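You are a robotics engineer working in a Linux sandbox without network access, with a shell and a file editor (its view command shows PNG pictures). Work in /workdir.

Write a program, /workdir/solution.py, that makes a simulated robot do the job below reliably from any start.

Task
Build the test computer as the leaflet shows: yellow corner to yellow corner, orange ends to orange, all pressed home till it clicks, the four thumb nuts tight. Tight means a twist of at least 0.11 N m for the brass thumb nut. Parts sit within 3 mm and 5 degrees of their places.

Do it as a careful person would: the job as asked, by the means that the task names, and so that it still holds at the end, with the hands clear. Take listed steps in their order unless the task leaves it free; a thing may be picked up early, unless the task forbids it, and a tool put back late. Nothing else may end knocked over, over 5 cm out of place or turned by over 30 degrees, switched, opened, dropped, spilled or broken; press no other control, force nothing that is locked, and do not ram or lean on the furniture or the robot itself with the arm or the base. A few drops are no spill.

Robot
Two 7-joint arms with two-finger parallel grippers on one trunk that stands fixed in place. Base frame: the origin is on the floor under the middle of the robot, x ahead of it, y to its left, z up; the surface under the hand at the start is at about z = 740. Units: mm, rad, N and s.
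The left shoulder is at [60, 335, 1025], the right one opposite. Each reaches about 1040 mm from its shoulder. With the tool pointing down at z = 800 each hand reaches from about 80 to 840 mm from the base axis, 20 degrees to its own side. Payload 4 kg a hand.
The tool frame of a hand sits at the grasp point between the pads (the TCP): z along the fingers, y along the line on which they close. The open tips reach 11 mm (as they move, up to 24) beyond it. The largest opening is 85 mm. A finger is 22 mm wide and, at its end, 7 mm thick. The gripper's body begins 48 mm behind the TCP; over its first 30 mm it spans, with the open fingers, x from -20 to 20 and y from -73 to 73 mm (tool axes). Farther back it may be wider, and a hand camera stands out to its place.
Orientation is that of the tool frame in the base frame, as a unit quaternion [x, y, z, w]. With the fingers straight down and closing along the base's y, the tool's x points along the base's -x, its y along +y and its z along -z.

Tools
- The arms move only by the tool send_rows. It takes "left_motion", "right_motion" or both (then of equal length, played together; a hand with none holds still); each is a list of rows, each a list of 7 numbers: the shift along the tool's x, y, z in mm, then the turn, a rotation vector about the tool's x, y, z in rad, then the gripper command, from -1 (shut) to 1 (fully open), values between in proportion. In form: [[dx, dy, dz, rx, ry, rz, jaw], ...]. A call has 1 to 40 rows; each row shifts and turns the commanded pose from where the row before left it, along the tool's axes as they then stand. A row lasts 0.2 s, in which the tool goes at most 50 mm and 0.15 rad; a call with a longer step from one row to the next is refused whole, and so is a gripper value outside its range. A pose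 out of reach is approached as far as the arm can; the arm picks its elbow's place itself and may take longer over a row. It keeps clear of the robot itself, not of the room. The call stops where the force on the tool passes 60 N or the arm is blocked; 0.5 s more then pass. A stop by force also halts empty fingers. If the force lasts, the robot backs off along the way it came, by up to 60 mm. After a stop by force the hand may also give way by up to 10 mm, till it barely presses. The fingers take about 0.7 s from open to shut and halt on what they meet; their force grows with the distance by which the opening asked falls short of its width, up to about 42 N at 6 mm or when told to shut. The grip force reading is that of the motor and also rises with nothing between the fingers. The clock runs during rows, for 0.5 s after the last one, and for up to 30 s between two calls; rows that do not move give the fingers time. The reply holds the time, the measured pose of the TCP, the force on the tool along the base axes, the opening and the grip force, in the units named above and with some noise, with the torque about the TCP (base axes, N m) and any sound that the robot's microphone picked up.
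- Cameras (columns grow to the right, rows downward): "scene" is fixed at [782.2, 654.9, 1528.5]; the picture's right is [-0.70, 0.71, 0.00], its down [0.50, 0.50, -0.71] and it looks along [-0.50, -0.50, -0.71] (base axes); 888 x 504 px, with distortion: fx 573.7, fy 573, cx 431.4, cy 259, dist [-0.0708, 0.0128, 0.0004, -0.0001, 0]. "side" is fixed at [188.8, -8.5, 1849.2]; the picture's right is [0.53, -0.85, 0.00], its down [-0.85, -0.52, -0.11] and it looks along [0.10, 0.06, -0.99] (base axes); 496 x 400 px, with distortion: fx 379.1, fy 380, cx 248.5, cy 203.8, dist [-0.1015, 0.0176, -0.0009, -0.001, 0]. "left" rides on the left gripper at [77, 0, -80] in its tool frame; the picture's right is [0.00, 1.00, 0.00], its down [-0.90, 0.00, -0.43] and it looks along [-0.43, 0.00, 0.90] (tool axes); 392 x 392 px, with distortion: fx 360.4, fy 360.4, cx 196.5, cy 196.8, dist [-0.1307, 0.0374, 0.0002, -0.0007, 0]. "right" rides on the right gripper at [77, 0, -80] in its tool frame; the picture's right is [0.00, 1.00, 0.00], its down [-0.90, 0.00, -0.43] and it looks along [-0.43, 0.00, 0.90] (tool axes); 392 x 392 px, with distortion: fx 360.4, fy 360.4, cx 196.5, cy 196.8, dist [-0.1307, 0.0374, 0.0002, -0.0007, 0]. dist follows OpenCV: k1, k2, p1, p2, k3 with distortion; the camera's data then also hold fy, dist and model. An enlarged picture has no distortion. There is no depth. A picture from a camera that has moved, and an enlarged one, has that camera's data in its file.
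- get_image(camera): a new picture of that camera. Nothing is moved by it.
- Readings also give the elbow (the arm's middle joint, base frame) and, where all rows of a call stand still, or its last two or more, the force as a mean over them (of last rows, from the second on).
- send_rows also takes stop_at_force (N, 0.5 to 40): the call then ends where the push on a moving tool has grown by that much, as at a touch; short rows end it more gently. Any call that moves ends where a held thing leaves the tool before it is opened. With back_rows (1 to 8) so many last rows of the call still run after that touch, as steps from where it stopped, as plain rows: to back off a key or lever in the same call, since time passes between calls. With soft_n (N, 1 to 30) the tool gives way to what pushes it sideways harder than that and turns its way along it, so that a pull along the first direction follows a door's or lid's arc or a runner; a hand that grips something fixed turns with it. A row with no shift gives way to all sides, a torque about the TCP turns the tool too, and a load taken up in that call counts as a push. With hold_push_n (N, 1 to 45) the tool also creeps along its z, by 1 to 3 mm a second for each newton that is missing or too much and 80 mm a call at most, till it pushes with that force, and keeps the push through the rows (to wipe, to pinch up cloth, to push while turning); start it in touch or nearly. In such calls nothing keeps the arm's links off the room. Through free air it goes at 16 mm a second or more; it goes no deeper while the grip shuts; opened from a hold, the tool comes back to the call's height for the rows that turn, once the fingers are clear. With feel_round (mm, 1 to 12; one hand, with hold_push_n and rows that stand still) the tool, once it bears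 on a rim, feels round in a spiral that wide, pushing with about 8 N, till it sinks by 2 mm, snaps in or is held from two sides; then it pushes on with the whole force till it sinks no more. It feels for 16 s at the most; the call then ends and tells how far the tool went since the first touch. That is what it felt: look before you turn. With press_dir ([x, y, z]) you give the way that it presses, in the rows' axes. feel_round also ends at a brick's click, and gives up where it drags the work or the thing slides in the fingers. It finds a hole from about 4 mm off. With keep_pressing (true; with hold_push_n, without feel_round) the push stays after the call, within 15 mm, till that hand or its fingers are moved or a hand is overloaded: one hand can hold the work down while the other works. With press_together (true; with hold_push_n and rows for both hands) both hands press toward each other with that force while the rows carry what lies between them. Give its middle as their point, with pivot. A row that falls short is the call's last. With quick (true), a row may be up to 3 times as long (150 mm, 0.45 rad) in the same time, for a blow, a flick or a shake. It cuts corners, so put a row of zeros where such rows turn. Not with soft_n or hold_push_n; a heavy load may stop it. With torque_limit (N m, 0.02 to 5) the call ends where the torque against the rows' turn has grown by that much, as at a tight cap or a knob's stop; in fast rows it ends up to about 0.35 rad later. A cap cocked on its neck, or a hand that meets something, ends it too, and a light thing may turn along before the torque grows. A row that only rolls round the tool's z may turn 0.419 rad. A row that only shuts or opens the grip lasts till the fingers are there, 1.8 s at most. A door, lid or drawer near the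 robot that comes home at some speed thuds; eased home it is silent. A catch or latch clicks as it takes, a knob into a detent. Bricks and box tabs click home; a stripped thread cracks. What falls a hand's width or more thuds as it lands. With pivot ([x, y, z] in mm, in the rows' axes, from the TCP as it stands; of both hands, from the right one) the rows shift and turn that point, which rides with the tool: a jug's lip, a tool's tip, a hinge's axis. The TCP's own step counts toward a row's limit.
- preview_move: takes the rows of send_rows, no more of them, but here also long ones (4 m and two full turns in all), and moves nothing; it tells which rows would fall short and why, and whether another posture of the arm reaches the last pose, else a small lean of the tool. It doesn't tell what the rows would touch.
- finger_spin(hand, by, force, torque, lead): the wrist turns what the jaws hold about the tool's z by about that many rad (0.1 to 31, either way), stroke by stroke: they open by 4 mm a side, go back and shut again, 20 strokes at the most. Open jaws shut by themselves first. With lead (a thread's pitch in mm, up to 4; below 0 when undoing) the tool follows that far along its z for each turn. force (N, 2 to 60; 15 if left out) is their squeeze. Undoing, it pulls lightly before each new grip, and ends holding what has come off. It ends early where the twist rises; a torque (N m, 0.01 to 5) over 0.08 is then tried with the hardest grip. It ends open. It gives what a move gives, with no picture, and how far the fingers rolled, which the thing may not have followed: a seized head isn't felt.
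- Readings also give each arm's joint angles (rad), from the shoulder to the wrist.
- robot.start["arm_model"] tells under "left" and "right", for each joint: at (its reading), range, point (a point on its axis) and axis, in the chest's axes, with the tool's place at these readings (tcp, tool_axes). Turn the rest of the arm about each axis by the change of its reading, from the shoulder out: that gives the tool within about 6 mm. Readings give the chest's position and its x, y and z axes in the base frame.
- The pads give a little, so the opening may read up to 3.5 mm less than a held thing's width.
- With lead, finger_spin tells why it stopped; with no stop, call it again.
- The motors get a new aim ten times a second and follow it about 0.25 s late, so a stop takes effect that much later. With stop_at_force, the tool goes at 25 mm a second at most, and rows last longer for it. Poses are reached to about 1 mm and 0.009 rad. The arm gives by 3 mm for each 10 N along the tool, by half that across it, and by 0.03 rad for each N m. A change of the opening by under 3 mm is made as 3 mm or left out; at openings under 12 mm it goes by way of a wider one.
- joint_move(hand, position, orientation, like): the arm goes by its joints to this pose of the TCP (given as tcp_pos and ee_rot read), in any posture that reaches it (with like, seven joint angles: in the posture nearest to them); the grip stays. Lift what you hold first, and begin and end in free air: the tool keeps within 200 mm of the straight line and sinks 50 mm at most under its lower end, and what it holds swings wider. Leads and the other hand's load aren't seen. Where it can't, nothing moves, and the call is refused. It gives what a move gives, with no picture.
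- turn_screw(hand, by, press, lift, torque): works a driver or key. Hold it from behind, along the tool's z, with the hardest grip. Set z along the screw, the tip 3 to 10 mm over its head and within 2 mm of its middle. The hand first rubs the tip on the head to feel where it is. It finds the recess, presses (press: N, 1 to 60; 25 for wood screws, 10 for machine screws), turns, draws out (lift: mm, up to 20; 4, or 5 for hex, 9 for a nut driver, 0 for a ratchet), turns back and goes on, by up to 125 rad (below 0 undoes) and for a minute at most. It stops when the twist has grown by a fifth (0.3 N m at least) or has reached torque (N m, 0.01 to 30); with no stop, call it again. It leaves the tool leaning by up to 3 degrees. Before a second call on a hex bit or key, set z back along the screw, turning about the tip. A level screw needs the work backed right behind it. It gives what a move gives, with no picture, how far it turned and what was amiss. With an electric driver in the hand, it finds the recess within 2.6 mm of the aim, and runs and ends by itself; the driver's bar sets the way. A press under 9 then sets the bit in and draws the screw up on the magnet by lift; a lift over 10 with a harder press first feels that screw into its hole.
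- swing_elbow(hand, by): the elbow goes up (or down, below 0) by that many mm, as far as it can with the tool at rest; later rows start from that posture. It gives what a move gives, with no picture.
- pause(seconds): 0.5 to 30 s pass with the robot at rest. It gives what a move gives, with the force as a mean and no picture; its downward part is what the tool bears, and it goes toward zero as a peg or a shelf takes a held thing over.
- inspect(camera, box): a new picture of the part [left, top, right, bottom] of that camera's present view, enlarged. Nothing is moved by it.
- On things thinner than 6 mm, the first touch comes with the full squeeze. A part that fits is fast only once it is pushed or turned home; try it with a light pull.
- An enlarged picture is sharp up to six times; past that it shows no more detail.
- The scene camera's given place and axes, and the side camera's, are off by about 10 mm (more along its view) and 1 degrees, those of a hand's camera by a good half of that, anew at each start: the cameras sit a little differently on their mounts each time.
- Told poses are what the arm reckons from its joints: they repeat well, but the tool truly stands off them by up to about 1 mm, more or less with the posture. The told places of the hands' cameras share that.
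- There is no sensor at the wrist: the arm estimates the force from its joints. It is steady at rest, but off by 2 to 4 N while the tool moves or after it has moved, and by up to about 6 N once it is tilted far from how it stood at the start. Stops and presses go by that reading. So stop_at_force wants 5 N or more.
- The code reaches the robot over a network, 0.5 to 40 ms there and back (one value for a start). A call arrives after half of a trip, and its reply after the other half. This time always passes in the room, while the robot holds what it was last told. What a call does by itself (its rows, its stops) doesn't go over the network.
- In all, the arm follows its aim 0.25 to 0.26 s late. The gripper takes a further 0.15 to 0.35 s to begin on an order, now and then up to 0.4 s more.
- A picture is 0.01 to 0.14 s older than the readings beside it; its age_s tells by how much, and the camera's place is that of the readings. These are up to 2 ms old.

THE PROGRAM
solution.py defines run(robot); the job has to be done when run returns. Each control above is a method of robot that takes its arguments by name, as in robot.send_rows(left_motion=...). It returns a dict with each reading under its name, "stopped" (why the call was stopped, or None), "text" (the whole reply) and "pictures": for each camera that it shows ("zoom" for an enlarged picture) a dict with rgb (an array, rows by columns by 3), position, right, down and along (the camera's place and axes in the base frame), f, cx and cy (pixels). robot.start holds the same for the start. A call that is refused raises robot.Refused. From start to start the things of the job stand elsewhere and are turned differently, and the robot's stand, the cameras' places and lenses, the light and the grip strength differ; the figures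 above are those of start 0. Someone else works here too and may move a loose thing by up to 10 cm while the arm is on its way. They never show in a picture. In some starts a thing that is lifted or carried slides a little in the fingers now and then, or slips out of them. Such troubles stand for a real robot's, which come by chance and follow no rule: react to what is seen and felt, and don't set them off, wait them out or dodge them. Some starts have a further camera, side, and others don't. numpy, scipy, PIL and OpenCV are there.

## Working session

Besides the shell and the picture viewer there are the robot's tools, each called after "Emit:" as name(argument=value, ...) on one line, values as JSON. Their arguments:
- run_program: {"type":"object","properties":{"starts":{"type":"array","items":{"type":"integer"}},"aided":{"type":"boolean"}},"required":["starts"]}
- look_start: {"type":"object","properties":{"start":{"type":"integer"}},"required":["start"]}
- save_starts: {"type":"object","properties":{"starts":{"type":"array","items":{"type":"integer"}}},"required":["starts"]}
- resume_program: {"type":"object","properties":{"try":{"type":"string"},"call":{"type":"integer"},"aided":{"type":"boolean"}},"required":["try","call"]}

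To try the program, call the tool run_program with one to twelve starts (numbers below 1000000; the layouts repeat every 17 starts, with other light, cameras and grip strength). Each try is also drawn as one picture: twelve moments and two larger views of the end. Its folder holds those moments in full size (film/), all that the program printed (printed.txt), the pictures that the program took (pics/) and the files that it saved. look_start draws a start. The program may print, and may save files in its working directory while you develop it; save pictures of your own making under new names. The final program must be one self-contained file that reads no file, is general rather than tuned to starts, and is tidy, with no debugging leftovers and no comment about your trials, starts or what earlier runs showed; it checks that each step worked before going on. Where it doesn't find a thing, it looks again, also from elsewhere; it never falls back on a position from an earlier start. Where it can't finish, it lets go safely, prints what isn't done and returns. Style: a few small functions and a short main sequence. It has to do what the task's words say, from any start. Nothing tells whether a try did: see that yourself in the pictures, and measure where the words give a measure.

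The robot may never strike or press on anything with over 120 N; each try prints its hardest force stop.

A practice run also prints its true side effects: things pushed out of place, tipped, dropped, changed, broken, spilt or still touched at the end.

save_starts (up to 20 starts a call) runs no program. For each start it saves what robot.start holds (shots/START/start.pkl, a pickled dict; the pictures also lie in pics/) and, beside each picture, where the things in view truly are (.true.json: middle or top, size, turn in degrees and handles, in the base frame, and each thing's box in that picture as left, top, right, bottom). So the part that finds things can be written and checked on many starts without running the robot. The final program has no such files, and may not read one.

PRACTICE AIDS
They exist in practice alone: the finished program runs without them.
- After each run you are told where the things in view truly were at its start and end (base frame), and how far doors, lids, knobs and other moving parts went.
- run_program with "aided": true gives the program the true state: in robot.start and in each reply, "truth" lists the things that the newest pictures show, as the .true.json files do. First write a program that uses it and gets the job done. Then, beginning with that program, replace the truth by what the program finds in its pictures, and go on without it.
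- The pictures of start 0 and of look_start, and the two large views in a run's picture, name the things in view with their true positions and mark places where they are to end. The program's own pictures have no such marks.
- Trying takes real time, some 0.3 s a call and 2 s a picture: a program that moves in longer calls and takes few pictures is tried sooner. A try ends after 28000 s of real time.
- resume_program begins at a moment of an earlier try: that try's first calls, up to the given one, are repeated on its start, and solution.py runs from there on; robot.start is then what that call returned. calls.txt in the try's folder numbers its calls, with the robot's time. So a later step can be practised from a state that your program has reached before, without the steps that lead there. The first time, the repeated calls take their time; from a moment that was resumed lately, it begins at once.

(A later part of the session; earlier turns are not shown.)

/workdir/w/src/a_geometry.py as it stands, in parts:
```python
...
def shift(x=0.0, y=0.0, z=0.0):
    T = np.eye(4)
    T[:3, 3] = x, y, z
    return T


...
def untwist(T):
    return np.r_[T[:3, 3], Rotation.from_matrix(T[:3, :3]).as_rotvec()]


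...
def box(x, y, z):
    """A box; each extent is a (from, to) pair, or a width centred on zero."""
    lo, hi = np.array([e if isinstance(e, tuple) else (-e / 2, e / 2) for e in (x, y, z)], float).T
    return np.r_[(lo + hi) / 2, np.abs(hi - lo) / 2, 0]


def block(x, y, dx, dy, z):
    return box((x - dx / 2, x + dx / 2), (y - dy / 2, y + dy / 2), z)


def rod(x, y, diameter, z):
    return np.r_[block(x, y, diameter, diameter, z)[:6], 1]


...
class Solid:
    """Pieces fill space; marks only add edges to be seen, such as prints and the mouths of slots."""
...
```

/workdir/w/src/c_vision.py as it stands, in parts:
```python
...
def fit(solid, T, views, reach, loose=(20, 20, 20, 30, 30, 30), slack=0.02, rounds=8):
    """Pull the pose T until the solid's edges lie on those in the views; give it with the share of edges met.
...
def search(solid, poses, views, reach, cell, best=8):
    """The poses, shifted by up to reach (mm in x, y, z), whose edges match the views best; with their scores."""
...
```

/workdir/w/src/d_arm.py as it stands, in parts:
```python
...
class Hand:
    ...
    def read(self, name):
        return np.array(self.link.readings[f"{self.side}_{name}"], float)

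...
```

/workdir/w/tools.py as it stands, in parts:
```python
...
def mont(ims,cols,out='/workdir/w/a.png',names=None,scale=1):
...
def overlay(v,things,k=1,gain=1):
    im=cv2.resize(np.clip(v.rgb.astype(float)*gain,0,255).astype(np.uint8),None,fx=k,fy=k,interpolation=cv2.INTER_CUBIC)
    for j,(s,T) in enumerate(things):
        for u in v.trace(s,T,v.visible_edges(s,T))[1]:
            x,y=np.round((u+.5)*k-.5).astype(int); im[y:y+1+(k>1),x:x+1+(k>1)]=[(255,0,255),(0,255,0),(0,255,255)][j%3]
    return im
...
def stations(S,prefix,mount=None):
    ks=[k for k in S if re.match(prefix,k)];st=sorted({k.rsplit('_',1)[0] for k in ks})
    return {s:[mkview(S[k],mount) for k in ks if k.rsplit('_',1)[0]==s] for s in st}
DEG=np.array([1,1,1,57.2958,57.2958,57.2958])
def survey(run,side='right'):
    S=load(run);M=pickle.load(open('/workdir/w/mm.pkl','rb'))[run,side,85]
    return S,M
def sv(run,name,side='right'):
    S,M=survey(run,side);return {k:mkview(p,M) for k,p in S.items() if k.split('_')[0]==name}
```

View /workdir/w/a.png

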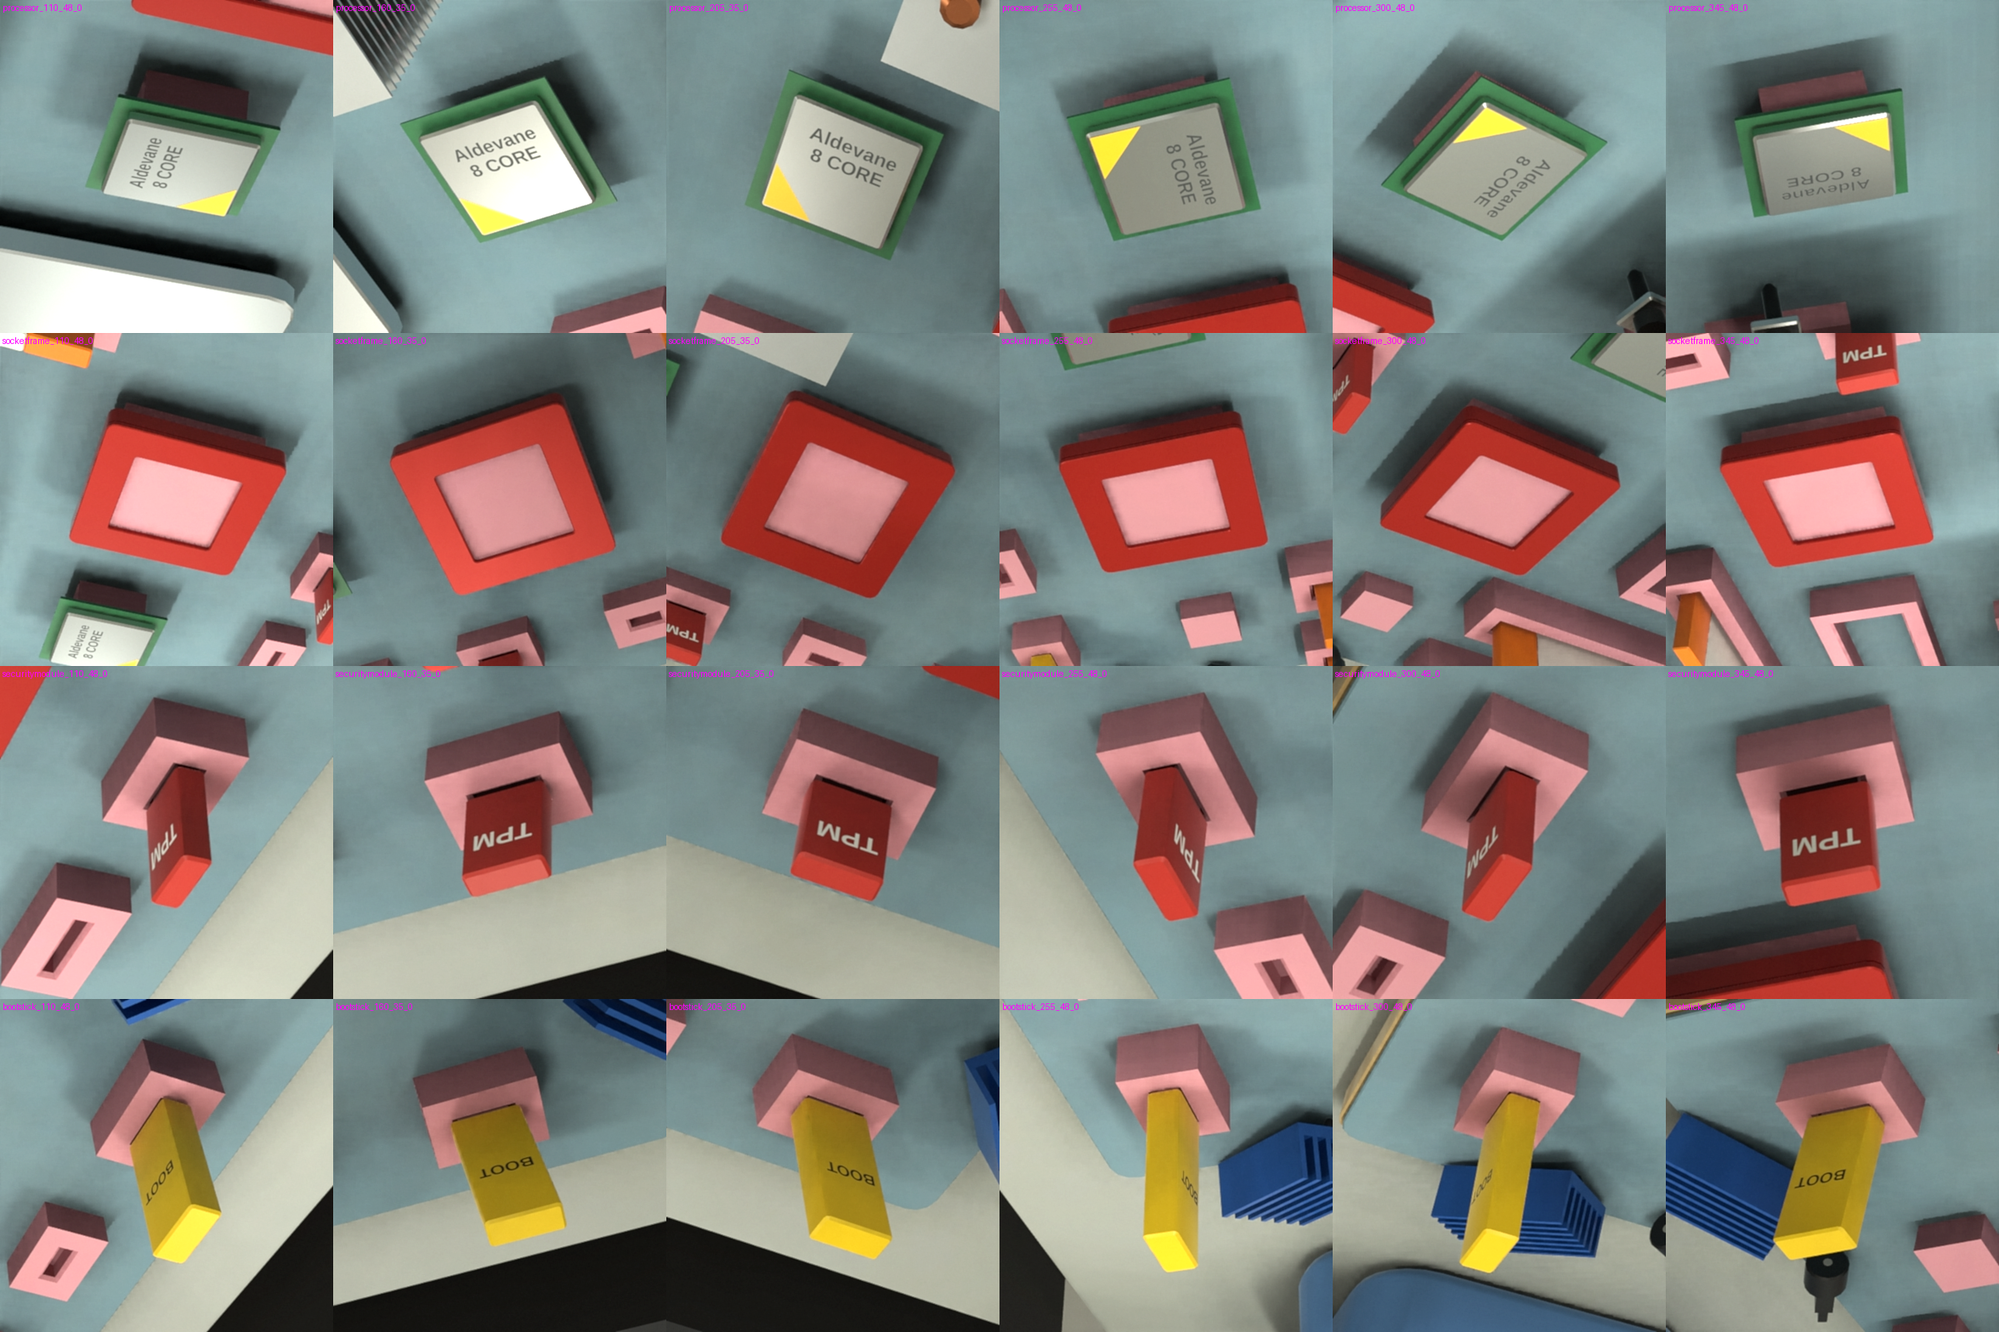

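View /workdir/w/b.png

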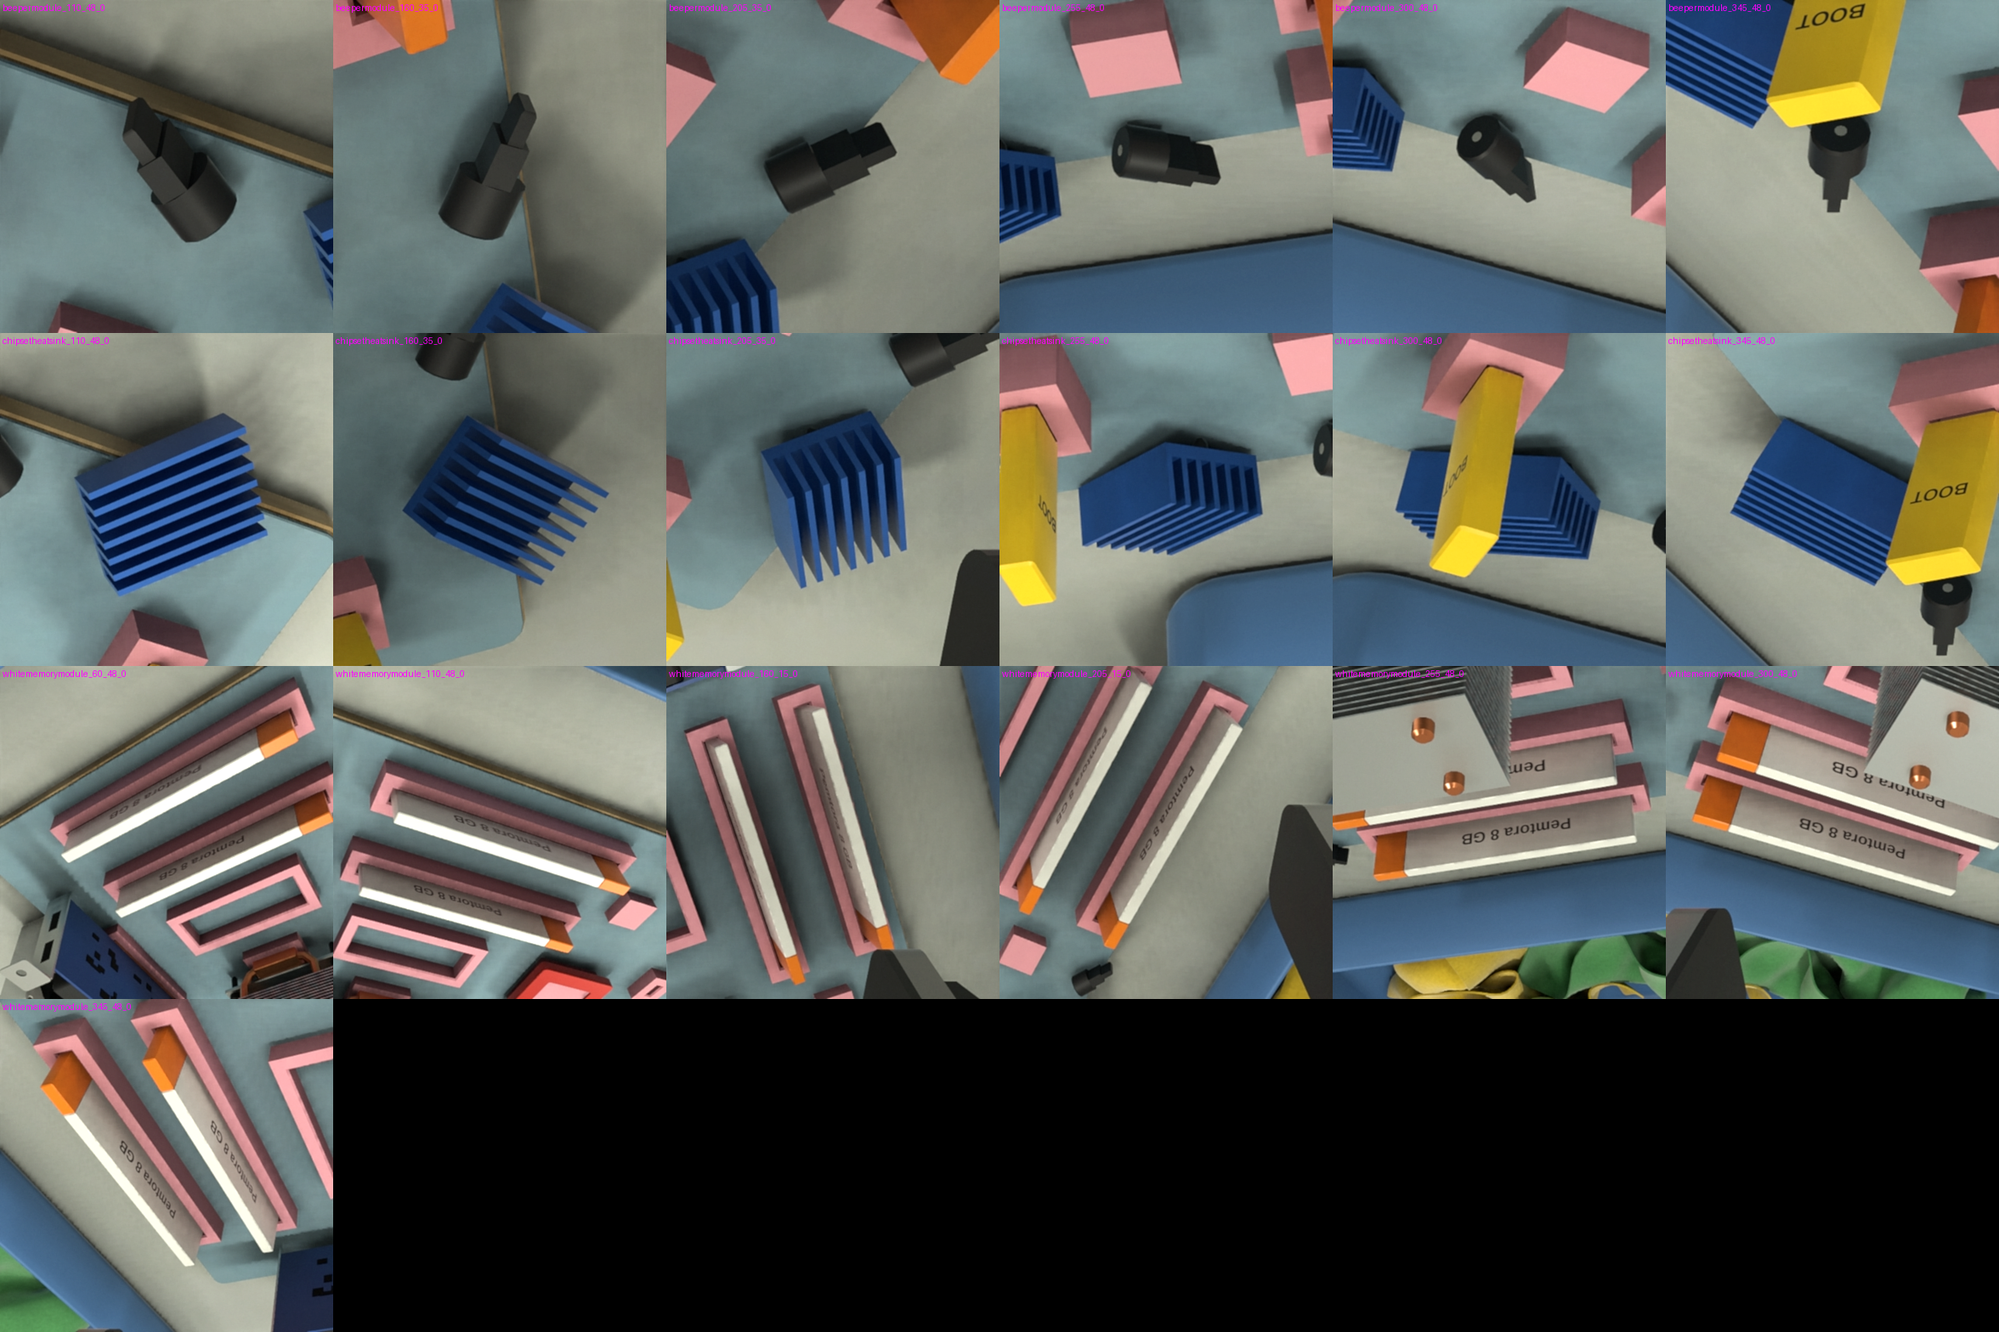

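```bash
cd /workdir; cat > w/t4.py <<'E'
exec(open('/workdir/w/tools.py').read())
def m(L,out,g=1.3):
    ims=[];ns=[]
    for run,n in L:
        for k,v in sv(run,n).items(): ims.append(np.clip(v.rgb*g,0,255).astype(np.uint8));ns.append(k)
    mont(ims,5,names=ns,out=out,scale=1)
m([('009_start0','towercooler'),('009_start0','coolerfan'),('009_start13','coolerfan')],'/workdir/w/a.png',1.6)
m([('009_start0','videocard'),('009_start13','videocard'),('009_start0','wirelessmodule'),('009_start13','wirelessmodule')],'/workdir/w/b.png')
E
python3 w/t4.py
```

```text
(no output)
```

View /workdir/w/a.png

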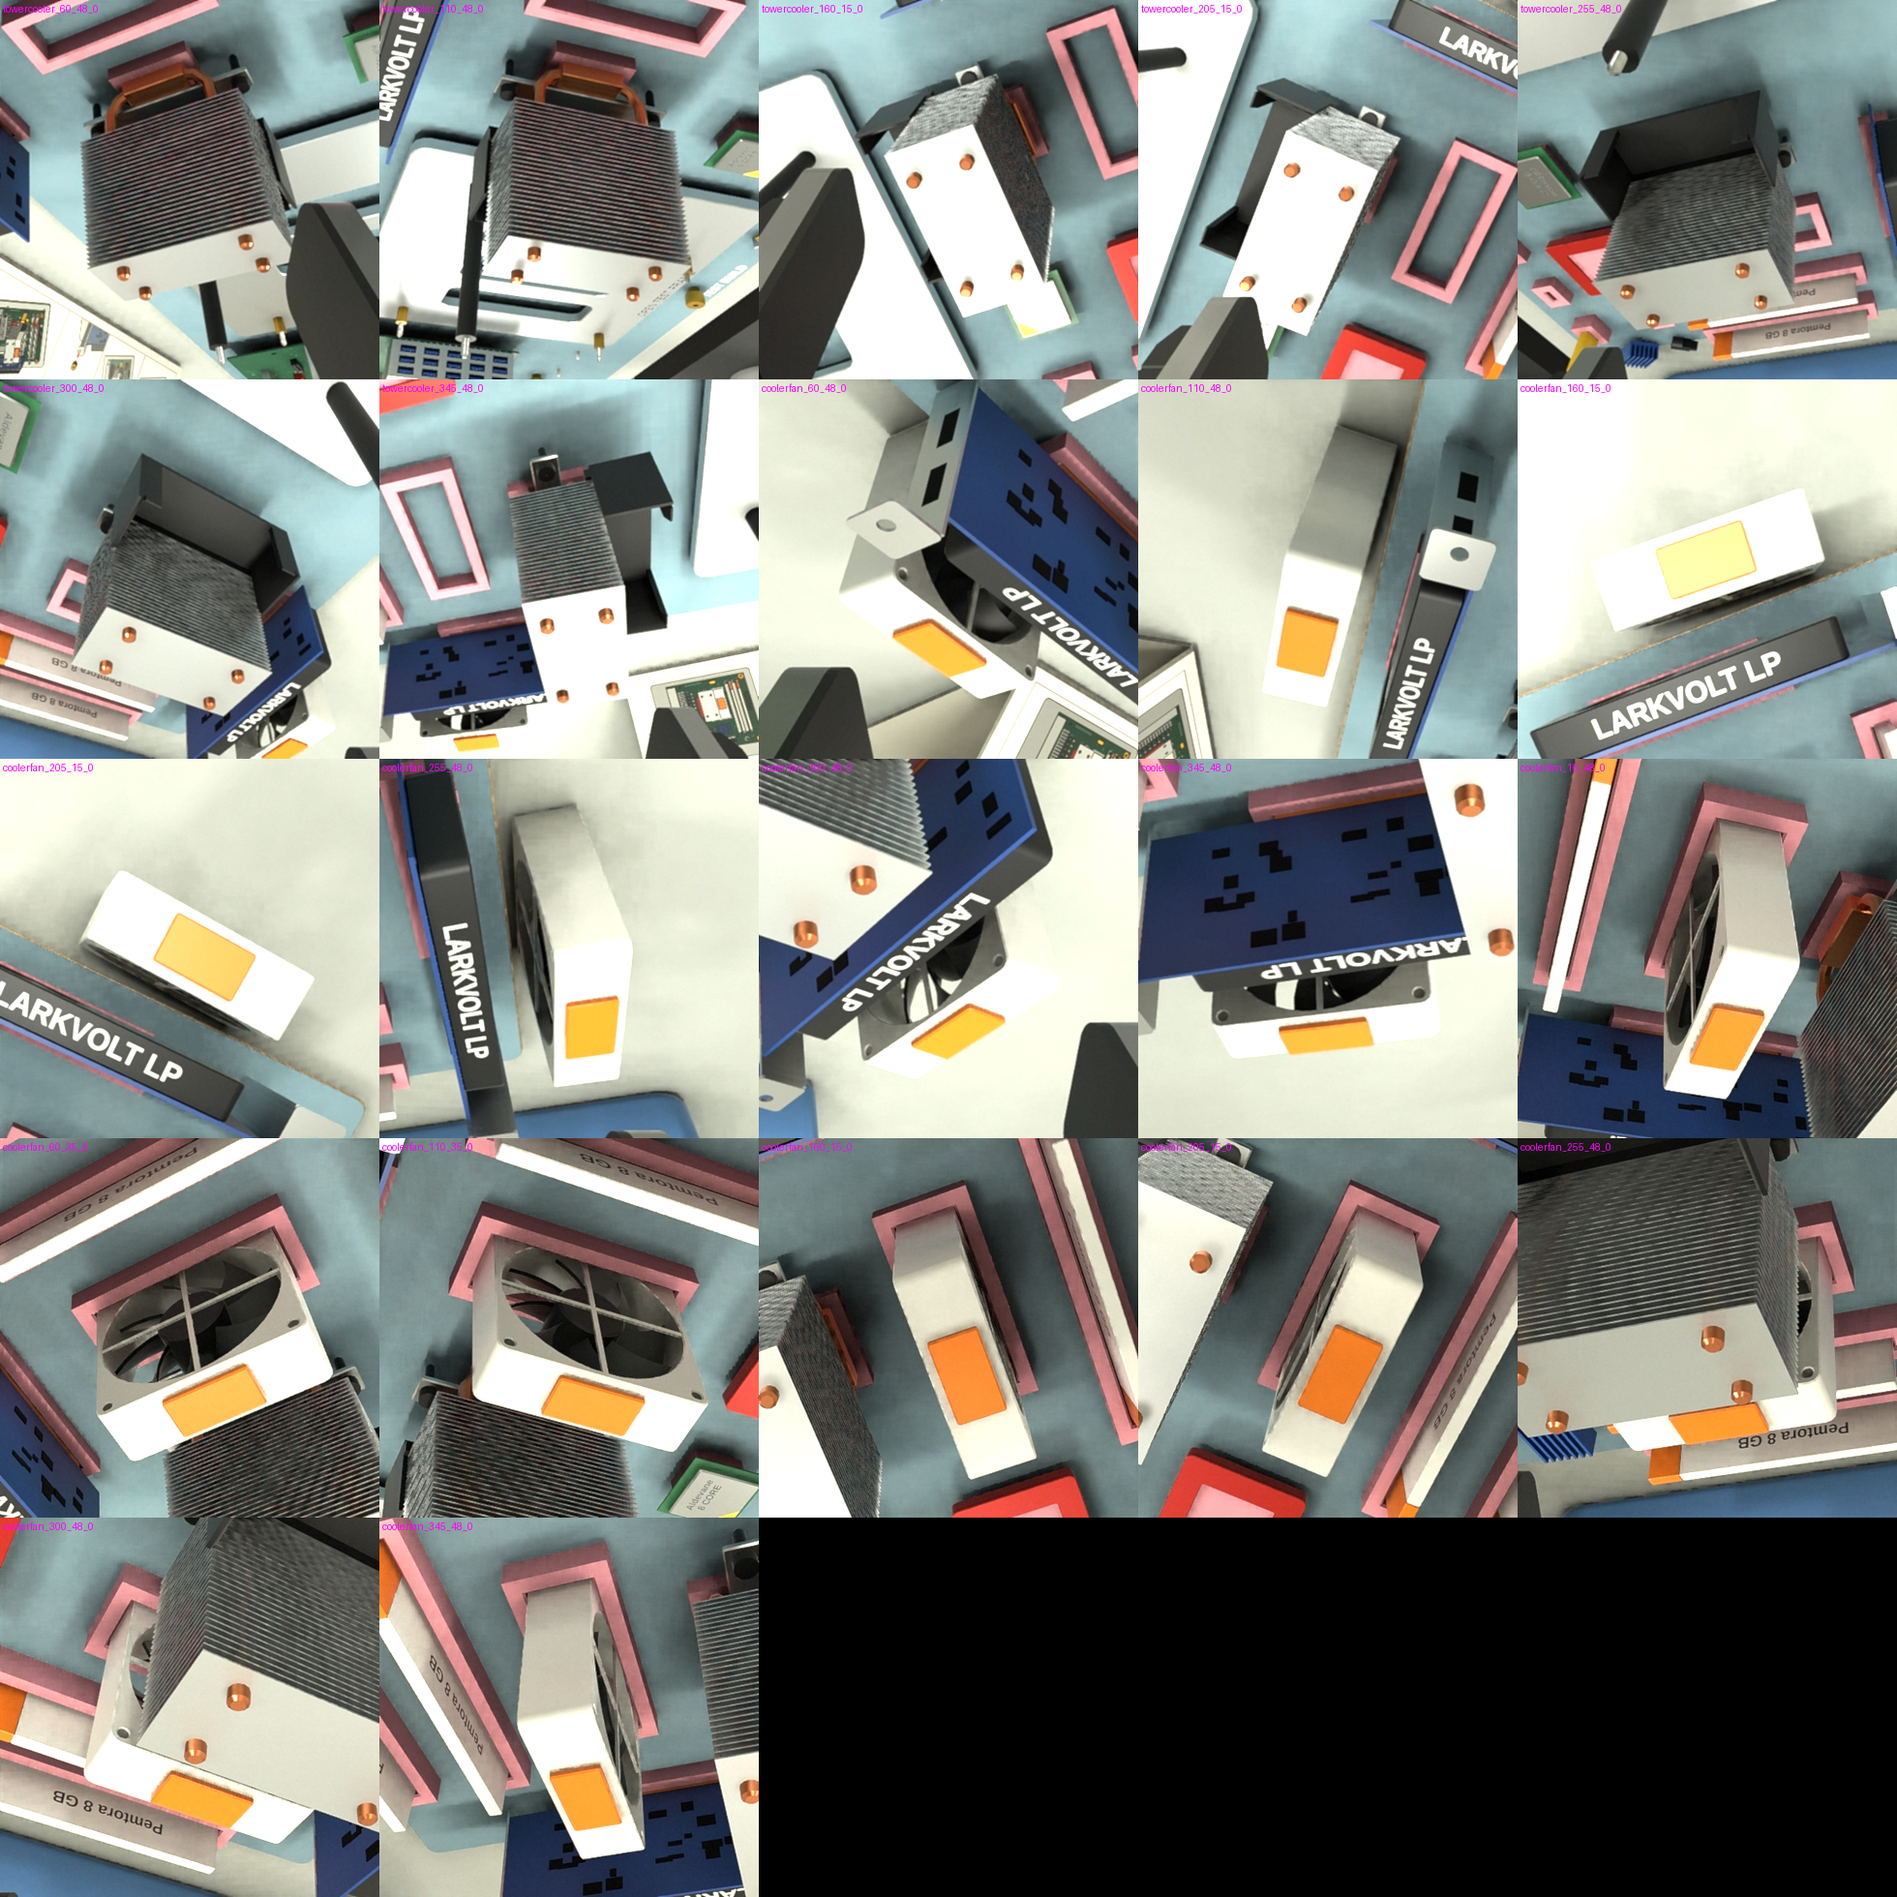

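View /workdir/w/b.png

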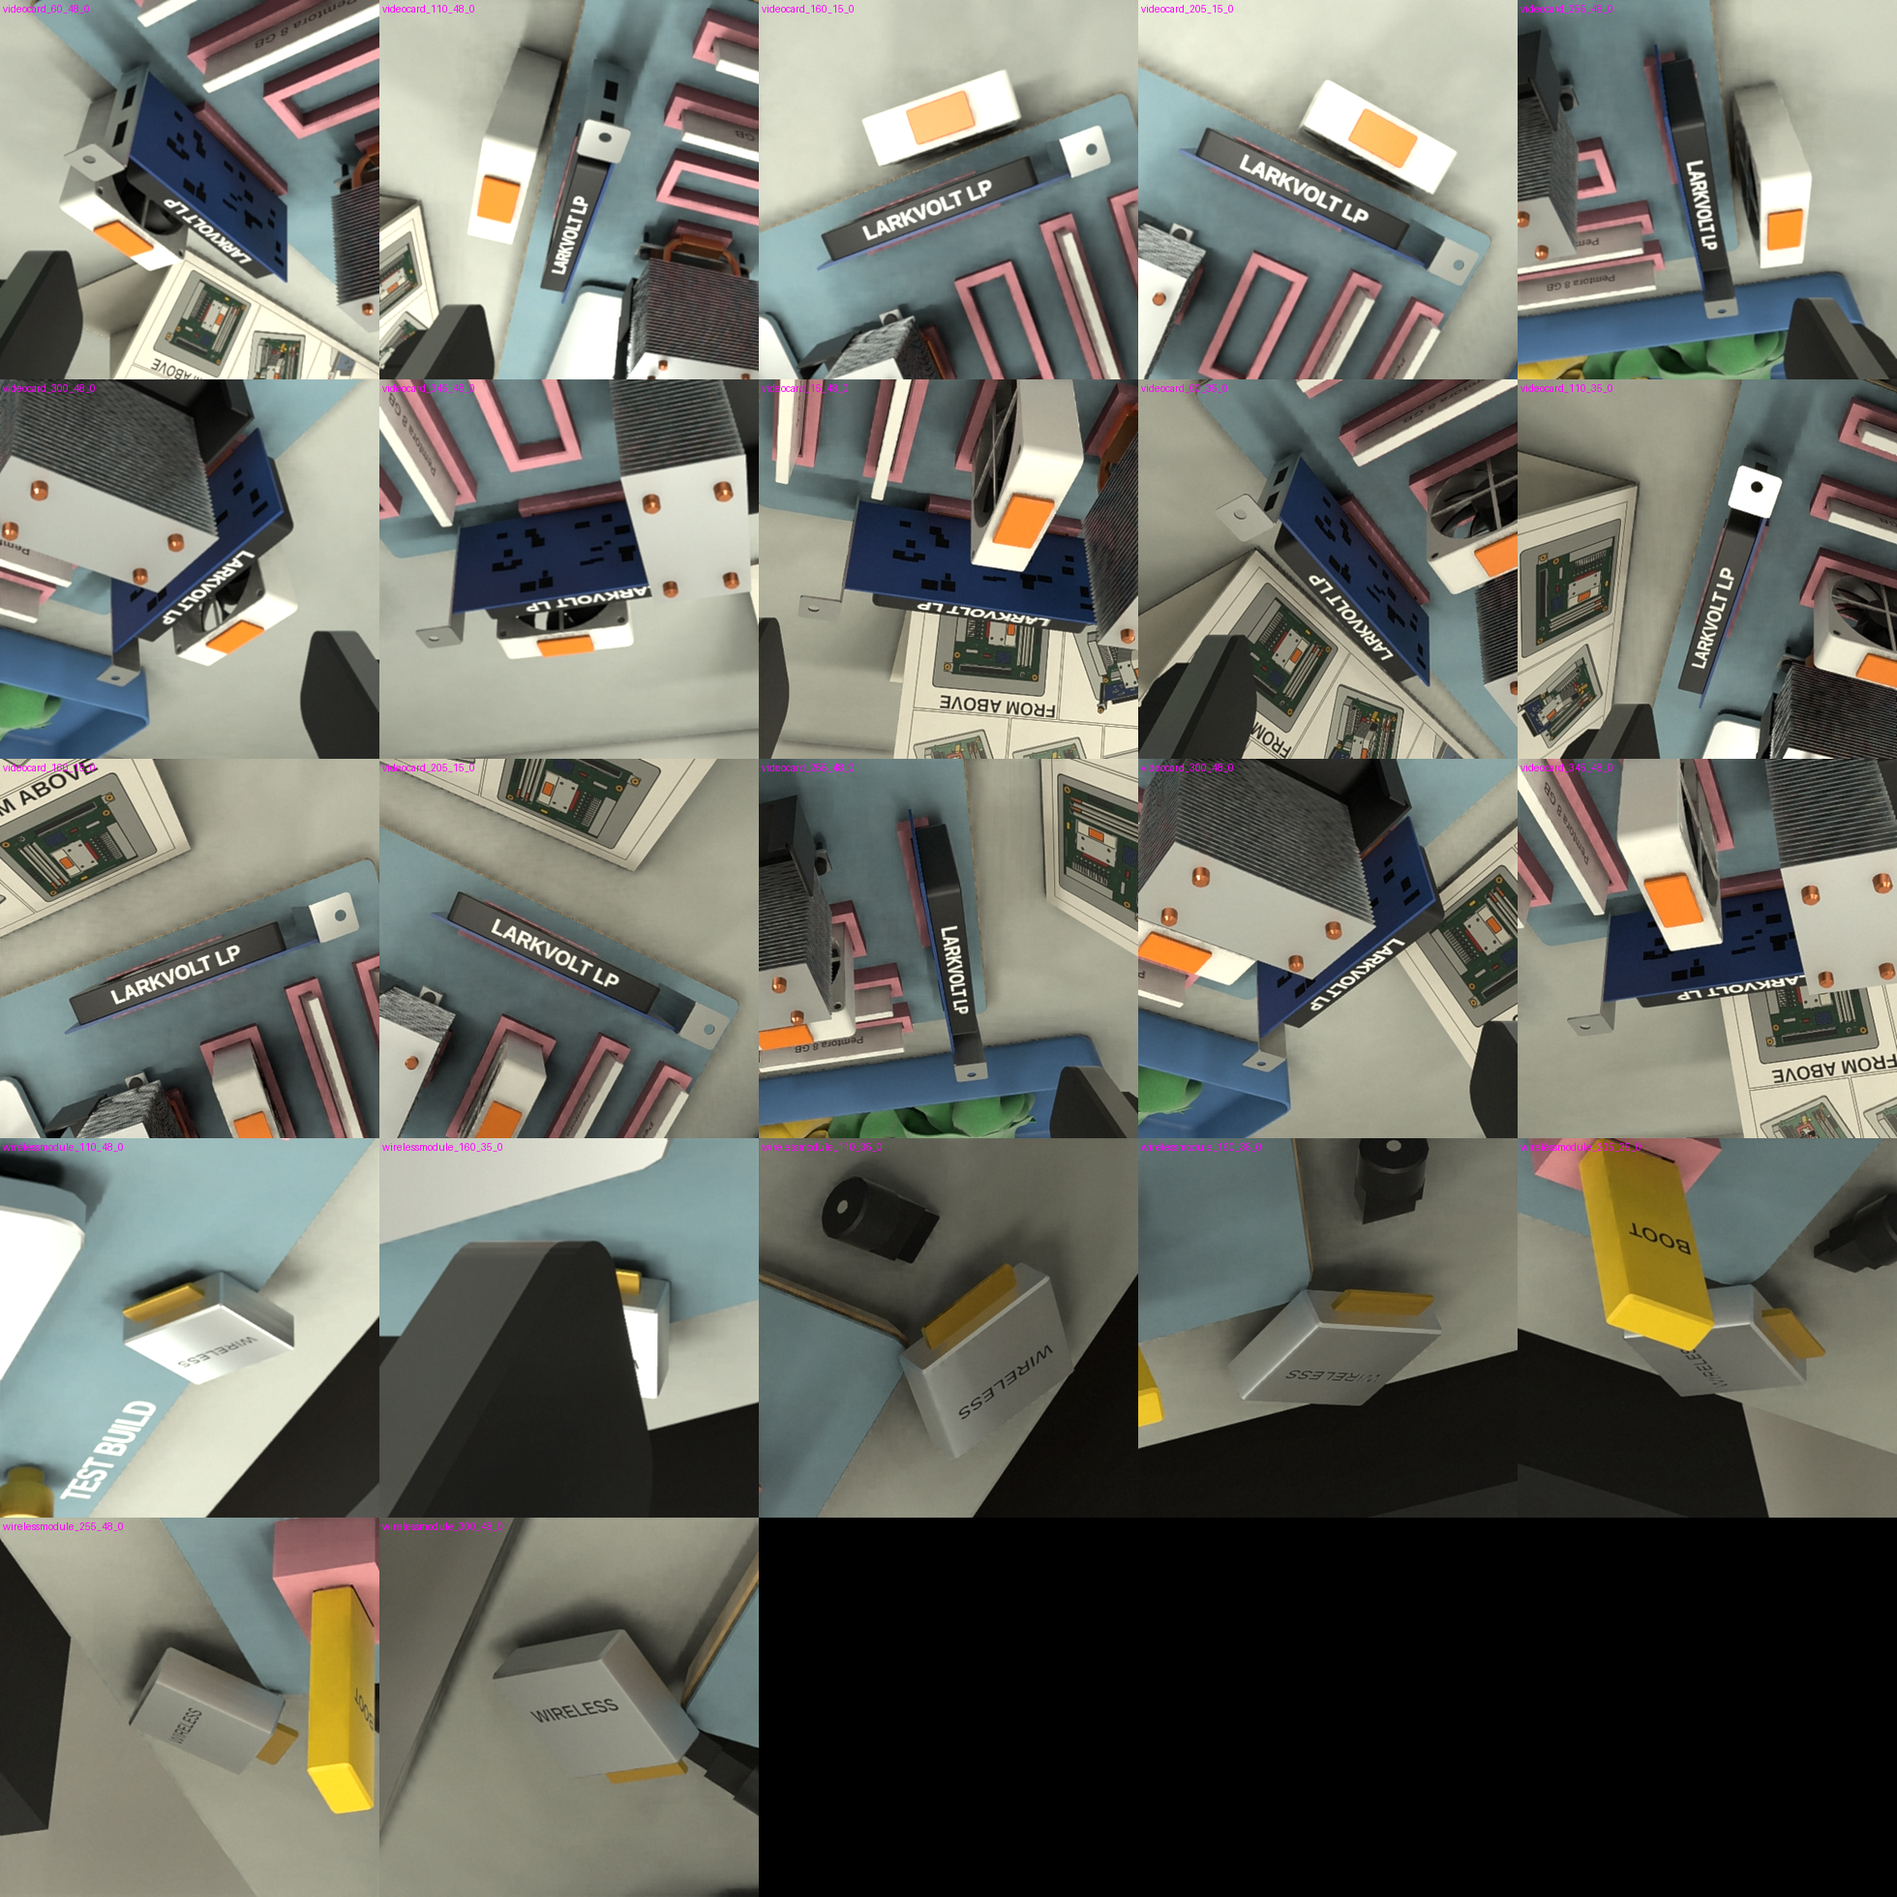

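```bash
cd /workdir; cat > w/t6.py <<'E'
exec(open('/workdir/w/tools.py').read())
P=dict(plate=box(260,246,(-6,0)),s1=rod(52,-97,8.5,(0,14)),s2=rod(88,97,8.5,(0,14)),s3=rod(-86,97,8.5,(0,14)),s4=rod(-86,-69,8.5,(0,14)),
 t1=rod(52,-97,4,(14,23)),t2=rod(88,97,4,(14,23)),t3=rod(-86,97,4,(14,23)),t4=rod(-86,-69,4,(14,23)),post=rod(80,-119,12,(0,95)),pt=rod(80,-119,4,(95,103)))
K=dict(w1=block(0,-62,124,42,(0,0)),w2=block(0,0,124,42,(0,0)),w3=block(0,62,124,42,(0,0)))
s=Solid(list(P.values()),list(K.values()),1.0)
run='009_start50';S,M=survey(run,'left');st=stations(S,'plL',M)
vs=sum(st.values(),[])
T=shift(399,-82,763)
c=search(s,[shift(z=d)@T for d in range(-4,5)],vs,(4,4,0),0.7,2)
T,sc=max((fit(s,c[0],vs,1.2,(5,5,5,1,1,1),rounds=12) for c in c),key=lambda r:r[1]);print(untwist(T)*DEG,sc)
mont([overlay(v,[(s,T)]) for v in vs[:20]],5)
E
python3 w/t6.py
```

```text
[398.67 -82.24 761.33  -0.35   0.25  -0.  ] 0.2911995098787447
```

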